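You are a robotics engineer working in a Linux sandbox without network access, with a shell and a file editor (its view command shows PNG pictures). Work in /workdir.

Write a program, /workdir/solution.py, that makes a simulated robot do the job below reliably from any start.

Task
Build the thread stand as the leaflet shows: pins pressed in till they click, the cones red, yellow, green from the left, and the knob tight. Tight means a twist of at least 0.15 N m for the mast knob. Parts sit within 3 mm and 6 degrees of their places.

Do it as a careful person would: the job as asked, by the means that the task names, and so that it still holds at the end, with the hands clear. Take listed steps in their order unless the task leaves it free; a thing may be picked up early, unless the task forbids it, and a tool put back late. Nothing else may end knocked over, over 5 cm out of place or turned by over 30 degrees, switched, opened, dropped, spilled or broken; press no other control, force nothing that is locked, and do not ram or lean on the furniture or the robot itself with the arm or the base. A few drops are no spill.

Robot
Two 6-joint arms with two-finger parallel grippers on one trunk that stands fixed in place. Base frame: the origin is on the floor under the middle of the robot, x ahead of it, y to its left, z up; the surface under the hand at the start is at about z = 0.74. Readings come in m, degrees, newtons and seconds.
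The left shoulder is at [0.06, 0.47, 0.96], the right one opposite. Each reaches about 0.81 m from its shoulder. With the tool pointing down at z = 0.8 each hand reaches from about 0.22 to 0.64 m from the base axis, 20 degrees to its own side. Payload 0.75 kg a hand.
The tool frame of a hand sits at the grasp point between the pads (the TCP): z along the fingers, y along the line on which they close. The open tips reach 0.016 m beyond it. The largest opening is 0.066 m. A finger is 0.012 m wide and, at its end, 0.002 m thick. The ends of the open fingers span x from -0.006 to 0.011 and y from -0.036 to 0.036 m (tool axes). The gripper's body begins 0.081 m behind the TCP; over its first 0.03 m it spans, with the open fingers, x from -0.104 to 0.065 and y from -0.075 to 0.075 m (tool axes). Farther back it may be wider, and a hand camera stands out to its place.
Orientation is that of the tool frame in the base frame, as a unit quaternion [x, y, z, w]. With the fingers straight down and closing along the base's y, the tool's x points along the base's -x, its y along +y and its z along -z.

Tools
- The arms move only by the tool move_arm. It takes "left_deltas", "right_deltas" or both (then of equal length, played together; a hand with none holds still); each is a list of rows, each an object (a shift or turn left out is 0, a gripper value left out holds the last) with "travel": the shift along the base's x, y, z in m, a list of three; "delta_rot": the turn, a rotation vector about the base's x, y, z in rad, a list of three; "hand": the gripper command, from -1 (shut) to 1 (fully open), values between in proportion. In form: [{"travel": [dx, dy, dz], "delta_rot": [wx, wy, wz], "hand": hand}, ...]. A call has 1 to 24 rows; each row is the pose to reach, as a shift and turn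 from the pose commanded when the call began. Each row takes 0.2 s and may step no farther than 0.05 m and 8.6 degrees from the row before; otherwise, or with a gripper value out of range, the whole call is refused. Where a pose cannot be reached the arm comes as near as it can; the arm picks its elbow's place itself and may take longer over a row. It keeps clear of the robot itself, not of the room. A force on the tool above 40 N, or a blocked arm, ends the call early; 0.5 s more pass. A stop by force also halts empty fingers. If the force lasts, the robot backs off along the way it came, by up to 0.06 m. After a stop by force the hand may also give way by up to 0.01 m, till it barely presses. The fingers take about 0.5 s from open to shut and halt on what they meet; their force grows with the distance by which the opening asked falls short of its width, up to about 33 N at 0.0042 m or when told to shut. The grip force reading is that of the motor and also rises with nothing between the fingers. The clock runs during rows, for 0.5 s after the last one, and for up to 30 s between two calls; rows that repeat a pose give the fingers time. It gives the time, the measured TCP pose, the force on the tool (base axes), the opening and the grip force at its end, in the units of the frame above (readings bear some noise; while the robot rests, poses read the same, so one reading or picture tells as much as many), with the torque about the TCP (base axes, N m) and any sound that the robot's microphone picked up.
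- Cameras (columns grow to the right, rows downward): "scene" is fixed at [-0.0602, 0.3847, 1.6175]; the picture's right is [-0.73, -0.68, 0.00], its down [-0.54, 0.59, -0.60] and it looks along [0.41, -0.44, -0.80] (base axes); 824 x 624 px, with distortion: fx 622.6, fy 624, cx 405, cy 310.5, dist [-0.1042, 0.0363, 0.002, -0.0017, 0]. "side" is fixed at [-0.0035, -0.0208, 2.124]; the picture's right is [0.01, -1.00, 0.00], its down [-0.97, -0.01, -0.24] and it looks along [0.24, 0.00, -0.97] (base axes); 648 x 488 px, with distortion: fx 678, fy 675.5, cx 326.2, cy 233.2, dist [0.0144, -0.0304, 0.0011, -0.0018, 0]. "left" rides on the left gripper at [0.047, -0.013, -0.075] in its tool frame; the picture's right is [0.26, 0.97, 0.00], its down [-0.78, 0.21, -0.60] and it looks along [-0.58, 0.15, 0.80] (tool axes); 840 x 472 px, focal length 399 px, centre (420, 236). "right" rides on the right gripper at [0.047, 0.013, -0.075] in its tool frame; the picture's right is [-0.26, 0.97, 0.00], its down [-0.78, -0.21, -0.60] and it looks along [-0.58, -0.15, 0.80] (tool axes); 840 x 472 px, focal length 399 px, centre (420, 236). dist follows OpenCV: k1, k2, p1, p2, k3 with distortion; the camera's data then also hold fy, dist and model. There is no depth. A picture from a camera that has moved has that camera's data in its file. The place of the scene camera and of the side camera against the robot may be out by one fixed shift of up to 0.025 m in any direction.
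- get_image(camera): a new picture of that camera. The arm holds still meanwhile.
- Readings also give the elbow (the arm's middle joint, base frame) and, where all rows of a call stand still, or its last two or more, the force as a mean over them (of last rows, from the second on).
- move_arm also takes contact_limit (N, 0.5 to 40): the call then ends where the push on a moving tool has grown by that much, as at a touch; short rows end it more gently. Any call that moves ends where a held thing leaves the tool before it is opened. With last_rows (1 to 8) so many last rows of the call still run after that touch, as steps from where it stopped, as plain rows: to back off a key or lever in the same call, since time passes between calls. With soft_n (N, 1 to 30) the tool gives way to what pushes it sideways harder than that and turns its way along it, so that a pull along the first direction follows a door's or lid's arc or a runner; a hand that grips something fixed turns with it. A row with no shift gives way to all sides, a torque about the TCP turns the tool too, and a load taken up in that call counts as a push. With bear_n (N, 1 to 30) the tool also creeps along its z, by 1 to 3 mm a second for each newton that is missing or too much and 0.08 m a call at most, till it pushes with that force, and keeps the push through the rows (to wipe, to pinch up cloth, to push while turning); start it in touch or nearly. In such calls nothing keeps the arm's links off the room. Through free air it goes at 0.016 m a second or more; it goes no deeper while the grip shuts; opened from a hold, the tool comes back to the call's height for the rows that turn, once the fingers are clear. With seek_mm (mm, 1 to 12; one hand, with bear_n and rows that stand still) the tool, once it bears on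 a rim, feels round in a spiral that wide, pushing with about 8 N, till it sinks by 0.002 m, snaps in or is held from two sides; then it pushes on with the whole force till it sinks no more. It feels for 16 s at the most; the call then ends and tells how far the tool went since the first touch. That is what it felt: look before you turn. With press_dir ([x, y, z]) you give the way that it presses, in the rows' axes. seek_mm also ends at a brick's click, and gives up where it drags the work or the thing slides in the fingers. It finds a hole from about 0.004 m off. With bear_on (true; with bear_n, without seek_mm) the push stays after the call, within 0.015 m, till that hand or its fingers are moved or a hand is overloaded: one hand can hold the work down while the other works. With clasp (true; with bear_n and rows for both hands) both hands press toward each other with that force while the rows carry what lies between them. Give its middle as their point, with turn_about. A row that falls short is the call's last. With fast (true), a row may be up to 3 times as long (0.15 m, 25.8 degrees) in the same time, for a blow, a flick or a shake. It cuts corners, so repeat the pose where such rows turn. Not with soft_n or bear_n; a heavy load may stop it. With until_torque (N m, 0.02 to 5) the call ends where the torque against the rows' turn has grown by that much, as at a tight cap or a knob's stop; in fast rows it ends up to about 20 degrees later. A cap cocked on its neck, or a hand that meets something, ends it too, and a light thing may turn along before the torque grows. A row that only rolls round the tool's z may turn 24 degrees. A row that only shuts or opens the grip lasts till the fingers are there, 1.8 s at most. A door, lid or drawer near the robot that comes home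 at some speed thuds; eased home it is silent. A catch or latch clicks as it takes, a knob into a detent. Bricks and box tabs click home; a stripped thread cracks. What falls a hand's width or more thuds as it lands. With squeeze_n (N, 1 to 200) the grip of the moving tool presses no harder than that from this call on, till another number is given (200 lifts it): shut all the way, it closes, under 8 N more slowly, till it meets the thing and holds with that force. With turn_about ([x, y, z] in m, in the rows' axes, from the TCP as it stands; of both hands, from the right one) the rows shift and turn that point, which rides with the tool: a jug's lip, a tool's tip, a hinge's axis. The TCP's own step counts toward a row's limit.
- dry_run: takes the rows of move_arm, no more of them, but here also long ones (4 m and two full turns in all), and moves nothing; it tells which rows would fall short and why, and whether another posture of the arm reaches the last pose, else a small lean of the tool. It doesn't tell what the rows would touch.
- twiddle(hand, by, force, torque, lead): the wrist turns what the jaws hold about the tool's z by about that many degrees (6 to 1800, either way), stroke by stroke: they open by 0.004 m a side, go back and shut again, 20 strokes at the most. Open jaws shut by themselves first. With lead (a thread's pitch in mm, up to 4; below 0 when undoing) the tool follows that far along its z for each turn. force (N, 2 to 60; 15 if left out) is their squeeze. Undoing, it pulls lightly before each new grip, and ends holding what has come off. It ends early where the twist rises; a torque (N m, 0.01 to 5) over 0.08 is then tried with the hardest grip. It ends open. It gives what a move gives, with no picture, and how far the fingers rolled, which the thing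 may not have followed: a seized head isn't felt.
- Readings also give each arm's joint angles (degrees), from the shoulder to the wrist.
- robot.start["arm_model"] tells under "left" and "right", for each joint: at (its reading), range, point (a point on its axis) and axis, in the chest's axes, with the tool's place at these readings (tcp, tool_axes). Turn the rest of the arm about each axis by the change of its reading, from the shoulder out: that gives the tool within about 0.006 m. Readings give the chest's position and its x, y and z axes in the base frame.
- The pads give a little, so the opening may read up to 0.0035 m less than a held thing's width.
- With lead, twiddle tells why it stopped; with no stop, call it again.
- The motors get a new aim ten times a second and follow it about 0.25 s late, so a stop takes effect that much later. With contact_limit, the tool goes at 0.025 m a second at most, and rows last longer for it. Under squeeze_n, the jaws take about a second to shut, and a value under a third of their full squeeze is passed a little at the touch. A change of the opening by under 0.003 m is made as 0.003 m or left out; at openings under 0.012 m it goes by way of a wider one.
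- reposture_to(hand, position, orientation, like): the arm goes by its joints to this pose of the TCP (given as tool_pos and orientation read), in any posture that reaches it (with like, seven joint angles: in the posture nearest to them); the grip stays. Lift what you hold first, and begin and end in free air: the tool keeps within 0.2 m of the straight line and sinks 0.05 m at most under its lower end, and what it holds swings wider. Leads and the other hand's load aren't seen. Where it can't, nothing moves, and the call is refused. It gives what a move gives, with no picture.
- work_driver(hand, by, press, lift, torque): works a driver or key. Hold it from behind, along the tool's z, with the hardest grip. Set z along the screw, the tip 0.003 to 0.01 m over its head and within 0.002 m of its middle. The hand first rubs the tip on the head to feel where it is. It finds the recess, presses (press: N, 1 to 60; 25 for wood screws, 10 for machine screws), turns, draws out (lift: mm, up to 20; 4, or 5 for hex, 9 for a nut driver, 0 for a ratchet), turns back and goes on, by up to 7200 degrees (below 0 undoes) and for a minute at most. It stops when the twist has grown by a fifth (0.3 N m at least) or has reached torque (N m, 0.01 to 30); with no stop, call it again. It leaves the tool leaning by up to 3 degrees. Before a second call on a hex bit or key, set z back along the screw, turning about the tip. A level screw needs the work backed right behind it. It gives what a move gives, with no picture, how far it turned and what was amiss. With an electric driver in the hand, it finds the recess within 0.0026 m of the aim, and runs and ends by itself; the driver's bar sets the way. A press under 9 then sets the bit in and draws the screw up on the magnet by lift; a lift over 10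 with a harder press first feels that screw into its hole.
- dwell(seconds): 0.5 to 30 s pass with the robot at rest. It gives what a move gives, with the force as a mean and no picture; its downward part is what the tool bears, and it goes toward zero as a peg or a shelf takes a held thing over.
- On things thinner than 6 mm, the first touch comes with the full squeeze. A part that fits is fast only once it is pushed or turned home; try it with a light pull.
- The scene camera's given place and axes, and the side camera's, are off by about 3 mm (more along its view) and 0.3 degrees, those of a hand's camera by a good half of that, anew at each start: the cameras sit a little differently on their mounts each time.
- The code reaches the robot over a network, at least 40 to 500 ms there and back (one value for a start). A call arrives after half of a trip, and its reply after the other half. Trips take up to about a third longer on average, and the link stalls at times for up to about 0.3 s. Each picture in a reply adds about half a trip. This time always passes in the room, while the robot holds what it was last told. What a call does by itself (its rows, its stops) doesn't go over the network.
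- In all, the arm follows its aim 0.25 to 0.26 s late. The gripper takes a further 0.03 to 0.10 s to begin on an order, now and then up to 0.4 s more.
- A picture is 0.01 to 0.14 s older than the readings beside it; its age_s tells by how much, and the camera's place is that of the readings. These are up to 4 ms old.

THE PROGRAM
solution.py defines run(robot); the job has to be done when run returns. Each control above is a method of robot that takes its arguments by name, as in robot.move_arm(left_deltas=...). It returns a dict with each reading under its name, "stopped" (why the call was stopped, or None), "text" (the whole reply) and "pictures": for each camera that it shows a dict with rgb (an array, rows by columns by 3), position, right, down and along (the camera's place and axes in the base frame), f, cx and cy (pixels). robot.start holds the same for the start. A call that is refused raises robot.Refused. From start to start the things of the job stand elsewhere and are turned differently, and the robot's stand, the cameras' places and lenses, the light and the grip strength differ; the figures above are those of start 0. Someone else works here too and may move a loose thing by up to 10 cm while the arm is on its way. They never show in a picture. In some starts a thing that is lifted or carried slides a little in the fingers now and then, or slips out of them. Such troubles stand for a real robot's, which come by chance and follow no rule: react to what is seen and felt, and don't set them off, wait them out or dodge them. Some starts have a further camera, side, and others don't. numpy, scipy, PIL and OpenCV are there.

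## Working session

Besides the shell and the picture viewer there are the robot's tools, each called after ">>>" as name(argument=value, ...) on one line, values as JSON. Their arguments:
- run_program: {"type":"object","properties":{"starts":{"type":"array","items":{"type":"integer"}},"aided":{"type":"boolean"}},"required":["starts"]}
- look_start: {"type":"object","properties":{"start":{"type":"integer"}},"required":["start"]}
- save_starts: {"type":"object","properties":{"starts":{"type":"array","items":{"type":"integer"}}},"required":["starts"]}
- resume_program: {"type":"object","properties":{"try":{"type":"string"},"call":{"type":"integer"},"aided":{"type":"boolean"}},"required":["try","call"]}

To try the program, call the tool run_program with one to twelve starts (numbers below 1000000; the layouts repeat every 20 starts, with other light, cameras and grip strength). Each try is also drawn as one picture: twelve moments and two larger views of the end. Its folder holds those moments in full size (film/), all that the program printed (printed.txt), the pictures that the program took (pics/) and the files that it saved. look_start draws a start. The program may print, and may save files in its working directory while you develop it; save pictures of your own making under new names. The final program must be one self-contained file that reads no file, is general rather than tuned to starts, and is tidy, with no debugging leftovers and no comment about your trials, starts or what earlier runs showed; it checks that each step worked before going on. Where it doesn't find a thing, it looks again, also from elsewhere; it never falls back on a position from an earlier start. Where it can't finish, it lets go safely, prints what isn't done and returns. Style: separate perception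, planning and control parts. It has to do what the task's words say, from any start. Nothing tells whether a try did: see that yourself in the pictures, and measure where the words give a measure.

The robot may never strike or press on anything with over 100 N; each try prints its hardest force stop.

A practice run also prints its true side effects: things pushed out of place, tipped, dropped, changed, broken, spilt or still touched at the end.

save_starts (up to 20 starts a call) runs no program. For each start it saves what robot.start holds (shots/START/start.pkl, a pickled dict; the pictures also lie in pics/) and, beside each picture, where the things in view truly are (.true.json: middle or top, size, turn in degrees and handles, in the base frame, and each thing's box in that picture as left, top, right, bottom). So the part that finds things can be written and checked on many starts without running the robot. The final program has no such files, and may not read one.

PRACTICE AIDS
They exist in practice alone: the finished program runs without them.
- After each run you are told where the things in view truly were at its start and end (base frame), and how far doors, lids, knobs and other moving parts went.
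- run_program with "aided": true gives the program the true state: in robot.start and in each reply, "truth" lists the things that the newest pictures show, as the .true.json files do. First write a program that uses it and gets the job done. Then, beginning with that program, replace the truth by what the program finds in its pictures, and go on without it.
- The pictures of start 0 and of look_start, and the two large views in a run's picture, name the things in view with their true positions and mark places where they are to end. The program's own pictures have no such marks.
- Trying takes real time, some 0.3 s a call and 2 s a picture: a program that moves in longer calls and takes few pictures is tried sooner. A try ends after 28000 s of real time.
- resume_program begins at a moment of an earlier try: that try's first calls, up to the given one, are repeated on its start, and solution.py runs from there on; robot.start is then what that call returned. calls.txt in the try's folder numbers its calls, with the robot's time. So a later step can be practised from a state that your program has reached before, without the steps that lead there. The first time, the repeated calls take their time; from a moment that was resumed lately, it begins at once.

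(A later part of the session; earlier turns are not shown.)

```bash
cd /workdir; ls; wc -l src/*.py dev/*.py; cat dev/exp.py; cat dev/sol.py; cat dev/resume.txt
```

```text
dev
pics
runs
shots
solution.py
src
start0
   118 src/00_head.py
   274 src/10_kit.py
   387 src/20_perception.py
   143 src/30_calibration.py
   194 src/40_planning.py
   181 src/50_control.py
   189 src/70_job.py
   201 src/80_steps.py
    70 dev/ba0.py
    23 dev/cal1.py
    29 dev/cal2.py
    38 dev/err0.py
    13 dev/exp.py
    12 dev/exp_pins.py
    17 dev/fine.py
     9 dev/fine2.py
    14 dev/fine3.py
    11 dev/fine4.py
    11 dev/fine5.py
    25 dev/fing0.py
    67 dev/fing1.py
    25 dev/fr0.py
    45 dev/ikfit.py
    41 dev/kin0.py
     7 dev/lg.py
    50 dev/lib.py
    19 dev/mkviews.py
    15 dev/mont.py
    16 dev/ov0.py
    21 dev/plat.py
    38 dev/play.py
    37 dev/rec.py
    10 dev/rp1.py
    16 dev/rp2.py
    12 dev/shelf.py
    18 dev/sol.py
    13 dev/stair.py
    13 dev/stair2.py
    30 dev/stiff.py
    10 dev/t1.py
    16 dev/t2.py
    15 dev/t3.py
    10 dev/t4.py
    14 dev/t5.py
    70 dev/vis0.py
  2587 total
import sys;sys.path.insert(0,'/workdir/dev')
from sol import *
def run(robot):
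    robot,w=resume(robot);w.link.sounds=[]
    for h in w.hands: h.aim=h.command(h.q,0)
    g=np.random.default_rng(0)
    for h,q in ((1,[55,45,52,0,68,0]),(1,[45,22,85,0,73,0]),(0,[-50,35,62,10,75,20]),(1,[20,-15,125,0,70,0])):
        h=w.hands[h];w.rest(w.other(h));w.travel(h,np.radians(q)-[0,.1,0,0,-.1,0]);t0=h.tool;R=unit((t0[:3,3]-h.arm.shoulder)*[1,1,0]);B=np.array([R,np.cross(Z,R),Z]);E=[]
        for k in range(6):
            goal=shifted(t0,g.normal(size=3)*2*MM);h.trace=[];h.approach(goal,TIP,tolerance=1)
            for d in (2,4,6): h.steer(shifted(goal,-d*MM*Z),TIP);h.trace.append(h.miss(goal,TIP))
            E.append(-np.array(h.trace)@B.T/MM)
        E=np.array(E);print(q,'r',E[...,0].mean(0),E[...,0].std(0),'t',E[...,1].mean(0),E[...,1].std(0),'z',E[...,2].mean(0),E[...,2].std(0))
exec(open('/workdir/dev/lib.py').read())
import rec,os,time
KINDS={k.name:k for k in(PIN,HOLDER,CONE,MAST,GUIDE,KNOB)}
class Pk(pickle.Pickler):
    def persistent_id(s,o): return o.name if isinstance(o,Kind) else 'robot' if isinstance(o,(rec.Recorder,rec.Replayer)) else None
def save(obj,robot):
    if isinstance(robot,rec.Recorder): Pk(open(f'ck{robot.n}.pkl','wb')).dump(obj);print('[ck %d]'%robot.n)
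def restore(path,robot):
    u=pickle.Unpickler(open(path,'rb'));u.persistent_load=lambda k:robot if k=='robot' else KINDS[k];return u.load()
def resume(robot):
    """dev/resume.txt: run and call"""
    a=open('/workdir/dev/resume.txt').read().split()
    if robot.start['time_s']==0 if 'time_s' in robot.start else False: return rec.Recorder(robot),None
    r=rec.Recorder(robot,int(a[1]));return r,restore(f'/workdir/runs/{a[0]}/ck{a[1]}.pkl',r)
U6=np.r_[[MM]*3,[DEG]*3]
def truth(r,name,near=None):
    T=[t for t in r.get('truth',[]) if t['name']==name];return T
def tpin(r,name='spool pin',f=lambda t:abs(t['centre'][1])<.18 and t['centre'][0]>.33): return [(t['centre'],t.get('tilt'),t.get('foot_top_z')) for t in r.get('truth',[]) if t['name']==name and f(t)]
010_start0 43
```

```bash
cd /workdir; cat src/00_head.py src/10_kit.py src/50_control.py
```

```text
"""Builds the thread stand: pins, holders, cones, mast, thread guide and knob.

The file runs from the bottom layer up: geometry, the kit's shapes, perception, arm
calibration, planning, control, and the job itself. Lengths are in metres. Places are in the
stand frame: origin on the board under the middle of the base plate, x toward the mast socket,
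y to the left, z up.
"""
from collections import namedtuple
from itertools import takewhile

import cv2
import numpy as np
from scipy.linalg import block_diag
from scipy.spatial.transform import Rotation

MM = 0.001
DEG = np.pi / 180
X, Y, Z = np.eye(3)
TWIST_UNITS = np.repeat([MM, DEG], 3)


class Setback(Exception):
    """A step did not work out; the message says what was seen or felt."""


class Stopped(Setback):
    """The robot ended a move early."""


# ==================================================================================================
# Geometry
# ==================================================================================================

def unit(v):
    v = np.asarray(v, float)
    return v / np.maximum(np.linalg.norm(v, axis=-1, keepdims=True), 1e-12)


def norm(v):
    return float(np.linalg.norm(v))


def skew(v):
    return np.array([[0, -v[2], v[1]], [v[2], 0, -v[0]], [-v[1], v[0], 0]])


def turn(w):
    """The rotation matrix of a rotation vector."""
    angle = norm(w)
    if angle < 1e-12:
        return np.eye(3)
    k = skew(w) / angle
    return np.eye(3) + np.sin(angle) * k + (1 - np.cos(angle)) * k @ k


def rotvec(rotation):
    return Rotation.from_matrix(rotation).as_rotvec()


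def pose(place=(0, 0, 0), rotation=None):
    t = np.eye(4)
    t[:3, 3] = place
    if rotation is not None:
        t[:3, :3] = rotation
    return t


def inverse(t):
    return pose(-t[:3, :3].T @ t[:3, 3], t[:3, :3].T)


def carry(t, points):
    return np.asarray(points) @ t[:3, :3].T + t[:3, 3]


def shifted(t, shift):
    return pose(t[:3, 3] + shift, t[:3, :3])


def swung(t, centre, w):
    """The pose t turned by the rotation vector w about a point."""
    r = turn(w)
    return pose(centre + r @ (t[:3, 3] - centre), r @ t[:3, :3])


def nudged(t, twist):
    """The pose t shifted by twist[:3] and turned about its own origin by twist[3:]."""
    return pose(t[:3, 3] + twist[:3], turn(twist[3:]) @ t[:3, :3])


def gap(to, origin):
    """The twist that nudges one pose onto another."""
    return np.r_[to[:3, 3] - origin[:3, 3], rotvec(to[:3, :3] @ origin[:3, :3].T)]


def lever(arm):
    """Maps a twist about one point to the same motion about a point that lies `arm` from it."""
    m = np.eye(6)
    m[:3, 3:] = -skew(arm)
    return m


def spread(shift, angle):
    """A twist covariance from standard deviations in millimetres and degrees."""
    return np.diag(np.r_[np.broadcast_to(shift, 3) * MM, np.broadcast_to(angle, 3) * DEG] ** 2)


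def heading(t):
    return np.arctan2(t[1, 0], t[0, 0])


def lean(t):
    """The angle between a pose's z axis and the vertical."""
    return np.arccos(np.clip(t[2, 2], -1, 1))


def wrapped(angle, period=2 * np.pi):
    return (angle + period / 2) % period - period / 2


# ==================================================================================================
# The shapes of the kit and of the grippers
# ==================================================================================================

BOARD_HEIGHT = 0.749                      # of the board's top over the floor
BOARD_MIDDLE = np.array([8.2, 0, -0.6]) * MM
BOARD_HALF = np.array([165, 400]) * MM
PLATE_HALF = np.array([64, 135]) * MM
PLATE_TOP = 15.6 * MM
HOLES = [np.array([-20 * MM, y * MM, PLATE_TOP]) for y in (85, 0, -85)]       # from the left
HOLE_RADIUS = 4.15 * MM
SOCKET = np.array([43, 0, 45.7]) * MM
SOCKET_OUTER, SOCKET_INNER = 12.45 * MM, 9 * MM                               # half widths

# One finger in the tool frame, with y counted outward from the face that grips.
FINGER_EDGES = np.array([[[-1.43, -0.05, 16.25], [-14.54, 3.58, -20]],
                         [[-1.43, -0.05, 16.25], [8.5, -0.02, 16.27]],
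                         [[8.8, 5.03, 12.3], [14.54, 16.08, -15]]]) * MM
FINGER_HULLS = [np.array([[-1.5, 0, 16.3], [8.5, 0, 16.3], [8.5, 3, 16.3], [-31, 8, -66],
                          [-31, 45, -66], [21, 29, -47], [21, 5, -47]]) * MM,
                np.array([[28, 5, -44], [32, 6, -50], [29, 24, -45], [33, 25, -51], [20, 7, -59],
                          [20, 27, -59], [0, 9, -68], [0, 30, -68], [18, 5, -42],
                          [20, 27, -44]]) * MM]
TIP = np.array([3.5, 0, 16.25]) * MM      # between the ends of the fingers
FULL_OPENING = 66 * MM


GRIPPER_BOXES = np.array([[[-104, -75, -111], [65, 75, -81]], [[-104, -45, -150], [45, 45, -111]],
                          [[-45, -45, -240], [45, 45, -150]]]) * MM

# A box, or a cylinder about its z axis, by the pose of its middle and its half sizes.
Solid = namedtuple("Solid", "pose half is_round")


def box(low, high, frame=np.eye(4)):
    low, high = np.asarray(low, float), np.asarray(high, float)
    return Solid(frame @ pose((low + high) / 2), (high - low) / 2, False)


def cylinder(radius, bottom, top):
    return Solid(pose(Z * (bottom + top) / 2), np.array([radius, radius, (top - bottom) / 2]), True)


def surface_points(solid, step):
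    """Points all over a solid's surface."""
    axes = [np.linspace(-half, half, int(np.ceil(2 * half / step)) + 1) for half in solid.half]
    if solid.is_round:
        points = np.vstack([ring(z * Z, solid.half[0], 12)[:, :3] for z in axes[2]])
    else:
        points = np.stack(np.meshgrid(*axes), -1).reshape(-1, 3)
        points = points[np.isclose(np.abs(points), solid.half).any(1)]
    return carry(solid.pose, points)


def finger_points(points, sign, opening):
    return points * [1, sign, 1] + sign * opening / 2 * Y


def gripper_points(opening):
    """Points all over a gripper, in its tool frame."""
    parts = np.linspace(0, 1, 9)[:, None, None]
    hull = FINGER_HULLS[0]
    finger = np.vstack([((1 - parts) * hull[[0, 1, 2, 2, 0]] + parts * hull[[3, 6, 4, 5, 4]]).reshape(-1, 3),
                        FINGER_HULLS[1]])
    return np.vstack([finger_points(finger, sign, opening) for sign in (1, -1)]
                     + [surface_points(box(*corners), step * MM)
                        for corners, step in zip(GRIPPER_BOXES, (16, 30, 30))])


def gripper_solids(tool, opening):
    fingers = [box([-33 * MM, -opening / 2 - 45 * MM, -81 * MM], [33 * MM, opening / 2 + 45 * MM, -15 * MM], tool),
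               box([-14 * MM, -opening / 2 - 16 * MM, -15 * MM], [15 * MM, opening / 2 + 16 * MM, TIP[2]], tool)]
    return fingers + [box(*corners, tool) for corners in GRIPPER_BOXES]


# What always stands there: the bench, the plate and its socket. The arms also keep out of the
# space behind the board, where the leaflet leans, and of that beside it.
FIXTURES = [box([-0.4, -0.9, -0.2], [0.6, 0.9, 0]),
            box([*-PLATE_HALF, 0], [*PLATE_HALF, PLATE_TOP]),
            box([SOCKET[0] - SOCKET_OUTER, -SOCKET_OUTER, 0], [SOCKET[0] + SOCKET_OUTER, SOCKET_OUTER, SOCKET[2]]),
            box([0, -0.23, 0], [0.2, 0.23, 0.34], pose([0.178, 0, -0.009], turn(Y * 25 * DEG))),
            box([-0.3, 0.425, 0], [0.4, 0.9, 0.13])]
PLATFORM = box([-0.4, -0.7, 0], [0.196, 0.7, 0.835])      # the robot's own, in its base frame


def camera_mount(side):
    """The nominal pose of a hand's camera in its tool frame; side is 1 for left, -1 for right."""
    along = unit([-0.5762, 0.1533 * side, 0.8028])
    right = unit([0.2565 * side, 0.9665, 0])
    right = unit(right - along * (right @ along))
    return pose([0.047, -0.01254 * side, -0.0751], np.c_[right, np.cross(along, right), along])


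# An edge is sampled as rows of (point, tangent, direction that leads off the surface).
def line(a, b, outward, count):
    a, b = np.asarray(a, float), np.asarray(b, float)
    along = 0.04 + 0.92 * (np.arange(count) + 0.5) / count
    return np.hstack([a + np.outer(along, b - a), np.tile(unit(b - a), (count, 1)),
                      np.tile(outward, (count, 1))])


def ring(centre, radius, count, start=0.0, end=2 * np.pi):
    angle = start + (np.arange(count) + 0.5) * (end - start) / count
    out = np.c_[np.cos(angle), np.sin(angle), np.zeros(count)]
    return np.hstack([centre + radius * out, np.cross(Z, out), out])


def rectangle(centre, half, step):
    """The four sides of a level rectangle."""
    hx, hy = np.broadcast_to(half, 2)
    return [line(centre + s * a - b, centre + s * a + b, unit(s * a), max(3, int(2 * norm(b) / step)))
            for a, b in ((hx * X, hy * Y), (hy * Y, hx * X)) for s in (1, -1)]


def facing(edge, eye):
    """The cosine between the wall under a sampled edge and the line of sight to it."""
    return (unit(eye - edge[:, :3]) * edge[:, 6:]).sum(1)


def prism_edges(foot, top, eye, step):
    """The edges in sight of a convex body between two level polygons, given counter-clockwise."""
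    walls = unit(np.cross(np.roll(foot, -1, 0) - foot, top - foot))
    edges = [np.empty((0, 9))]
    for i, wall in enumerate(walls):
        after = (i + 1) % len(foot)
        for a, b, other in ((top[i], top[after], Z), (foot[i], foot[after], -Z), (foot[i], top[i], walls[i - 1])):
            sights = np.array([wall, other]) @ unit(eye - (a + b) / 2)
            if sights.prod() < 0 or (sights.min() > 0.12 and wall @ other < 0.5):
                edges.append(line(a, b, unit(wall + other), max(2, int(norm(b - a) / step))))
    return np.vstack(edges)


def polygon(width, corners, height):
    """The corners of a regular polygon of a width across its flats, with a flat toward x."""
    return ring(height * Z, width / 2 / np.cos(np.pi / corners), corners)[:, :3]


def box_edges(solid, eye, step):
    foot, top = (carry(solid.pose, solid.half * [[1, 1, z], [-1, 1, z], [-1, -1, z], [1, -1, z]]) for z in (-1, 1))
    return prism_edges(foot, top, eye, step)


def flanks(bottom, top, eye, count):
    """The two straight outlines of a frustum, whose ends are given as (radius, height)."""
    (r0, z0), (r1, z1) = np.array([bottom, top]) * MM
    at_eye = r0 + (r1 - r0) * (eye[2] - z0) / (z1 - z0)
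    half = np.arccos(np.clip(at_eye / max(norm(eye[:2]), 1e-6), -1, 1))
    ways = [turn(Z * (np.arctan2(eye[1], eye[0]) + sign * half)) @ X for sign in (1, -1)]
    edges = np.vstack([line(r0 * way + z0 * Z, r1 * way + z1 * Z, way, count) for way in ways])
    return edges if 0.1 < half < np.pi - 0.1 else edges[:0]


def rim(radius, height, face, eye, count):
    """What is in sight of the rim of a round end that faces up (1) or down (-1)."""
    edge = ring(height * MM * Z, radius * MM, count)
    return edge if face * unit(eye - height * MM * Z)[2] > 0.15 else edge[facing(edge, eye) > 0.1]


def mouth(edge, eye):
    """The edge of a hole in a part's top, if the top is in sight."""
    return edge if unit(eye - edge[0, :3])[2] > 0.3 else edge[:0]


# ---- the parts: each has its origin in the middle of its foot, and z up as it is fitted -----------

PIN_LENGTH, PEG_LENGTH = 87 * MM, 10.3 * MM
HOLDER_HEIGHT, CONE_HEIGHT, KNOB_HEIGHT, GUIDE_HEIGHT = 30 * MM, 105 * MM, 16 * MM, 8.6 * MM
MAST_SHOULDER, MAST_STUB, MAST_LENGTH = 184.5 * MM, 192.5 * MM, 206 * MM
EYES = [np.array([-63, y, 0]) * MM for y in (85, 0, -85)]
GUIDE_BAR = box([-12 * MM, -100 * MM, 0], [12 * MM, 100 * MM, GUIDE_HEIGHT])
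GUIDE_ARMS = [box(eye + [8 * MM, -3 * MM, 0], [-12 * MM, eye[1] + 3 * MM, GUIDE_HEIGHT]) for eye in EYES]
GUIDE_RINGS = [Solid(pose(eye + GUIDE_HEIGHT / 2 * Z), np.array([8 * MM, 8 * MM, GUIDE_HEIGHT / 2]), True)
               for eye in EYES]
MAST_BOXES = [box([-7 * MM, -7 * MM, 0], [7 * MM, 7 * MM, MAST_SHOULDER]),
              box([-4.7 * MM, -4.7 * MM, MAST_SHOULDER], [4.7 * MM, 4.7 * MM, MAST_STUB])]


def pin_edges(eye):
    return [rim(3.8, 87, 1, eye, 16), flanks((6, 80), (3.8, 87), eye, 3), flanks((6, 12), (6, 80), eye, 16),
            rim(6, 10.3, -1, eye, 10), flanks((3.8, 2), (3.8, 9), eye, 3), rim(3, 0, -1, eye, 8)]


def holder_edges(eye):
    bore = polygon(12.4 * MM, 8, HOLDER_HEIGHT)
    bore = np.vstack([line(a, b, unit((a + b) * [1, 1, 0]), 2) for a, b in zip(bore, np.roll(bore, 1, 0))])
    return [prism_edges(polygon(36.3 * MM, 8, 0), polygon(29.7 * MM, 8, HOLDER_HEIGHT), eye, 3.5 * MM), mouth(bore, eye)]


def cone_edges(eye):
    return [flanks((27.9, 13), (20.3, 91), eye, 20), rim(12.8, 105, 1, eye, 20),
            mouth(ring(CONE_HEIGHT * Z, 9.7 * MM, 20), eye)]


def mast_edges(eye):
    return [box_edges(MAST_BOXES[0], eye, 4.5 * MM), box_edges(MAST_BOXES[1], eye, 2 * MM),
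            flanks((2.4, 194), (2.4, 205), eye, 8)]


def guide_edges(eye):
    top = GUIDE_HEIGHT * Z
    edges = [box_edges(GUIDE_BAR, eye, 6 * MM), mouth(np.vstack(rectangle(top, 5.05 * MM, 2.5 * MM)), eye)]
    for arm, centre in zip(GUIDE_ARMS, EYES):
        lengthwise = box_edges(arm, eye, 7 * MM)
        edges += [lengthwise[np.abs(lengthwise[:, 3]) > 0.9],
                  ring(centre + top, 8 * MM, 10, 0.6, 2 * np.pi - 0.6), mouth(ring(centre + top, 3.5 * MM, 8), eye)]
    return edges


def knob_edges(eye):
    return [rim(14.4, 16, 1, eye, 36), flanks((14.8, 0), (14.8, 16), eye, 4), rim(13.6, 0, -1, eye, 12),
            mouth(ring(KNOB_HEIGHT * Z, 2.9 * MM, 8), eye)]


# `repeat` is the turn about z after which a part looks the same (0 if it is round).
Kind = namedtuple("Kind", "name solids edges repeat")

PIN = Kind("pin", [cylinder(4 * MM, 0, PIN_LENGTH), cylinder(6 * MM, PEG_LENGTH, 83 * MM)], pin_edges, 0)
HOLDER = Kind("holder", [cylinder(19 * MM, 0, 15 * MM), cylinder(16.5 * MM, 0, HOLDER_HEIGHT)], holder_edges, np.pi / 4)
CONE = Kind("cone", [cylinder(r * MM, 0, z * MM) for r, z in ((28, 35), (25.5, 58), (23, 80), (21, 96), (13, 105))],
            cone_edges, 0)
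MAST = Kind("mast", MAST_BOXES + [cylinder(2.5 * MM, MAST_STUB, MAST_LENGTH)], mast_edges, np.pi / 2)
GUIDE = Kind("thread guide", [GUIDE_BAR] + GUIDE_ARMS + GUIDE_RINGS, guide_edges, 2 * np.pi)
KNOB = Kind("knob", [cylinder(15 * MM, 0, KNOB_HEIGHT)], knob_edges, 0)

# A way for a part to rest: its pose but for place and heading, the level cuts through it by which
# it is spotted, as (height in mm, colour, whether the colour ends there), and what it rests on.
Stance = namedtuple("Stance", "pose cuts supports")


def stances(kind, colour):
    rails = [box([-0.1, -0.03, 0], [0.1, 0.03, 10 * MM])]
    return {"pin": [Stance(pose(3.3 * MM * Z), [(90, colour, True)], [box([-0.02, -0.03, 0], [0.02, 0.03, 14 * MM])])],
            "holder": [Stance(pose(), [(29.5, colour, True)], [])],
            "cone": [Stance(pose(), [(14, colour, False), (50, colour, False), (88, colour, False),
                                     (104.5, "black", True)], [])],
            "mast": [Stance(pose([-MAST_LENGTH / 2, 0, 17 * MM], turn(Y * np.pi / 2)),
                            [(23.5, colour, True), (19, colour, True)], rails)],
            "thread guide": [Stance(pose(10 * MM * Z), [(18, colour, True)], placed(rails, pose(rotation=turn(Z * np.pi / 2))))],
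            "knob": [Stance(pose(), [(15.5, colour, True)], [])]}[kind.name]


def placed(solids, t):
    return [solid._replace(pose=t @ solid.pose) for solid in solids]


def distances(points, solids):
    """The distance from each point to the nearest solid; below zero inside it."""
    least = np.ones(len(points))
    for solid in solids:
        local = np.abs(carry(inverse(solid.pose), points))
        if solid.is_round:
            local[:, 0], local[:, 1] = np.hypot(local[:, 0], local[:, 1]), 0
        over = local - solid.half
        least = np.minimum(least, np.linalg.norm(np.maximum(over, 0), axis=1) + np.minimum(over.max(1), 0))
    return least


def blocked(eye, points, solids, swell=0.0):
    """Which points lie behind or inside a solid, as seen from a place."""
    hit = np.zeros(len(points), bool)
    for solid in solids:
        local, half = inverse(solid.pose), solid.half + swell
        start = carry(local, eye)
        run = carry(local, points) - start + 1e-12
        bounds = np.sort([(-half - start) / run, (half - start) / run], axis=0)
        if solid.is_round:
            flat = (run[:, :2] ** 2).sum(1)
            nearest = -(run[:, :2] @ start[:2]) / flat
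            chord = np.sqrt(np.maximum(nearest ** 2 - (start[:2] @ start[:2] - half[0] ** 2) / flat, 0))
            bounds[:, :, :2] = np.array([nearest - chord, nearest + chord])[..., None]
        hit |= np.maximum(bounds[0].max(1), 0) < np.minimum(bounds[1].min(1), 1)
    return hit


# ==================================================================================================
# Control
# ==================================================================================================

class Link:
    """Makes the calls to the robot, and keeps its latest readings and the sounds that it heard."""

    def __init__(self, robot):
        self.robot, self.reading, self.sounds = robot, robot.start, []

    def ask(self, tool, **arguments):
        try:
            reply = getattr(self.robot, tool)(**arguments)
        except self.robot.Refused as refusal:
            raise Setback(f"the robot refused a call: {refusal}") from refusal
        if reply.get("heard"):
            self.sounds.append(reply["heard"])
        return reply

    def call(self, tool, **arguments):
        self.reading = self.ask(tool, **arguments)
        return self.reading

    def picture(self, camera):
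        return self.ask("get_image", camera=camera)["pictures"][camera]

    def heard(self, *words):
        return any(word in sound for sound in self.sounds for word in words)


class Hand:
    """Moves one arm. Its joints trail their commands by a play that depends on the way they last
    turned, so the commands lead by as much, and what is left is taken out by the readings."""

    PLAY = np.radians([0.14, 0.35, 0.22, 0.21, 0.17, 0.18])
    PLAY_BY_LOAD = np.radians([0, 0.07, 0.03, 0, 0, 0])   # these three for each N m
    SAG_BY_LOAD = np.radians([0, 0.16, 0.1, 0, 0, 0])
    GIVE = np.radians([1.2, 0.22, 0.25, 5.5, 1.5, 5.5])
    GRID = np.stack(np.meshgrid(*[np.linspace(-1, 1, 13)] * 3), -1).reshape(-1, 3)

    def __init__(self, link, arm):
        self.link, self.arm, self.name, self.chain = link, arm, arm.name, arm.chain
        self.aim = self.command(self.q, 0)                # the standing command to the joints
        self.load, self.hold = None, None                 # the part in the fingers, and its pose in the tool frame

    @property
    def q(self):
        """The joint angles, refined by the tool's place, which is read more finely."""
        q = np.radians(self.link.reading[f"{self.name}_joint angles"])[JOINTS]
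        slope = self.chain.slope(q)[:3]
        miss = self.link.reading[f"{self.name}_tool_pos"] - self.chain.forward(q)[:3, 3]
        return q + slope.T @ np.linalg.solve(slope @ slope.T + 0.03 * np.eye(3), miss)

    @property
    def tool(self):
        return self.arm.tool(self.q)

    @property
    def opening(self):
        return self.link.reading[f"{self.name}_width"]

    @property
    def force(self):
        """How hard the tool seems to bear down, in newtons; friction in the joints adds to it."""
        reading = self.link.reading
        return reading.get(f"{self.name}_mean force", reading[f"{self.name}_wrist_force"])[2]

    def points(self):
        """Points all over the gripper and its load, in the tool frame."""
        solids = placed(self.load.kind.solids, self.hold) if self.load else []
        return np.vstack([gripper_points(self.opening)] + [surface_points(solid, 12 * MM) for solid in solids])

    def miss(self, goal, point):
        """The shift that a point of the tool still has to make to lie as it does at a tool pose."""
        return carry(goal, point) - carry(self.tool, point)

    def height(self, goal, point):
        return -self.miss(goal, point)[2]

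    def slope(self, point):
        return np.kron(np.eye(2), self.arm.calibration.frame(self.name)[:3, :3]) @ self.chain.slope(self.q, point)

    def play(self, q):
        return self.PLAY + self.PLAY_BY_LOAD * np.abs(self.chain.weight_torques(q))

    def command(self, q, way):
        """The command that holds a posture after the joints have turned forward (1) or back (-1)."""
        return q + self.play(q) * way - self.SAG_BY_LOAD * self.chain.weight_torques(q)

    def send(self, poses, **options):
        """Plays the rows from one commanded pose through some more, and waits on the last."""
        steps = poses[:1]
        for start, end in zip(poses, poses[1:]):
            twist = gap(end, start)
            pieces = int(1 + max(norm(twist[:3]) / 0.048, norm(twist[3:]) / (8.4 * DEG)))
            steps += [nudged(start, twist * (i + 1) / pieces) for i in range(pieces)]
        steps.append(steps[-1])
        for first in range(1, len(steps), 24):
            twists = [gap(t, steps[first - 1]) for t in steps[first:first + 24]]
            rows = [{"travel": twist[:3].tolist(), "delta_rot": twist[3:].tolist()} for twist in twists]
            stopped = self.link.call("move_arm", **{f"{self.name}_deltas": rows}, **options)["stopped"]
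            if stopped:
                self.aim = self.command(self.q, 0)
                raise Stopped(f"the {self.name} arm {stopped}")

    def aim_at(self, commands, **options):
        self.send([self.chain.forward(command) for command in [self.aim, *commands]], **options)
        self.aim = commands[-1]

    def set_fingers(self, opening, squeeze=200):
        row = {"hand": float(np.clip(2 * opening / FULL_OPENING - 1, -1, 1))}
        self.link.call("move_arm", **{f"{self.name}_deltas": [row, row]}, squeeze_n=squeeze)

    # ---- through free air ----

    def timed(self, path, step):
        """Resamples a joint path into rows of about `step`, with a gentle start and end."""
        tools = [self.chain.forward(q) for q in path]
        twists = np.array([gap(b, a) for a, b in zip(tools, tools[1:])])
        lengths = np.maximum(np.linalg.norm(twists[:, :3], axis=1), 0.28 * np.linalg.norm(twists[:, 3:], axis=1))
        run = np.r_[0, np.cumsum(lengths + 1e-9)]
        count = int(np.ceil(run[-1] / step + (2 if run[-1] > step else 0)))
        pace = np.cumsum([min(i + 1, count - i, 3) for i in range(count)])
        return np.array([np.interp(run[-1] * pace / pace[-1], run, angles) for angles in np.transpose(path)]).T

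    def move(self, path, step=30 * MM, **options):
        """Runs through a joint path from the present posture."""
        if path is None:
            raise Setback(f"the {self.name} arm has no way to its goal")
        last, way, commands = self.q, np.zeros(6), []
        for q in self.timed([last, *path], step):
            way, last = np.where(np.abs(q - last) > 0.01 * DEG, np.sign(q - last), way), q
            commands.append(self.command(q, way))
        self.aim_at(commands, **options)
        self.aim = self.aim + np.abs(way) * (self.q - last)

    def glide(self, goal, step=12 * MM, **options):
        """Moves the tool along a straight line."""
        self.move(straight_path(self.arm, self.tool, goal), step, **options)

    # ---- by small steps ----

    def steer(self, goal, point, push=None):
        """One small step of a point of the tool toward its goal.

        The robot follows turns only coarsely, so the command is just shifted, by as much as takes
        up the play of the joints concerned. With `push` the tool may be in touch, and the step is
        planned for bearing down with so many newtons.
        """
        q, slope, want = self.q, self.slope(point), self.miss(goal, point)
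        follow, give, play = np.linalg.inv(slope)[:, :3], self.GIVE * slope[2], self.play(q)
        lead, shift = self.aim - self.command(q, 0) + give * (push or 0), want
        for span in np.array([9, 2.4, 0.6]) * MM:
            shifts = shift + span * self.GRID
            leads = lead + shifts @ follow.T
            turns = leads - np.clip(leads, -play, play)
            errors = np.c_[(turns @ slope[:3].T - want) * [1, 1, 0.4], 0.04 * turns, 0.06 * (shifts - want)]
            best = np.argmin((errors ** 2).sum(1))
            shift = shifts[best]
        self.send([pose(), pose(shift @ self.arm.calibration.frame(self.name)[:3, :3])])
        turned = self.q - q
        short = turns[best] - turned
        if push is not None:
            short -= give * (slope[2] @ short) / (slope[2] @ give)
        self.aim = self.aim + follow @ shift - 0.6 * short
        if push is None:
            self.aim = np.where(np.abs(turned) > 0.15 * DEG, self.command(self.q, np.sign(turned)), self.aim)

    def approach(self, goal, point, way=Z, tolerance=0.7 * MM):
        """Brings a point of the tool to its goal with a run-up from the side `way`."""
        across = unit(np.cross(Z, carry(goal, point) - self.arm.shoulder))
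        for tries in range(4):
            self.glide(shifted(goal, 19 * MM * way + 3 * MM * across), 8 * MM)
            self.glide(shifted(goal, 9 * MM * way + 1 * MM * across), 5 * MM)
            for distance, aside in ((5, 0.4), (2.3, 0), (0, 0)):
                self.steer(shifted(goal, (distance * way + aside * across) * MM), point)
                self.trace.append(self.miss(goal, point))  # DEBUG
            if norm(np.cross(self.miss(goal, point), way)) < tolerance * (1 + tries / 3):
                return
```

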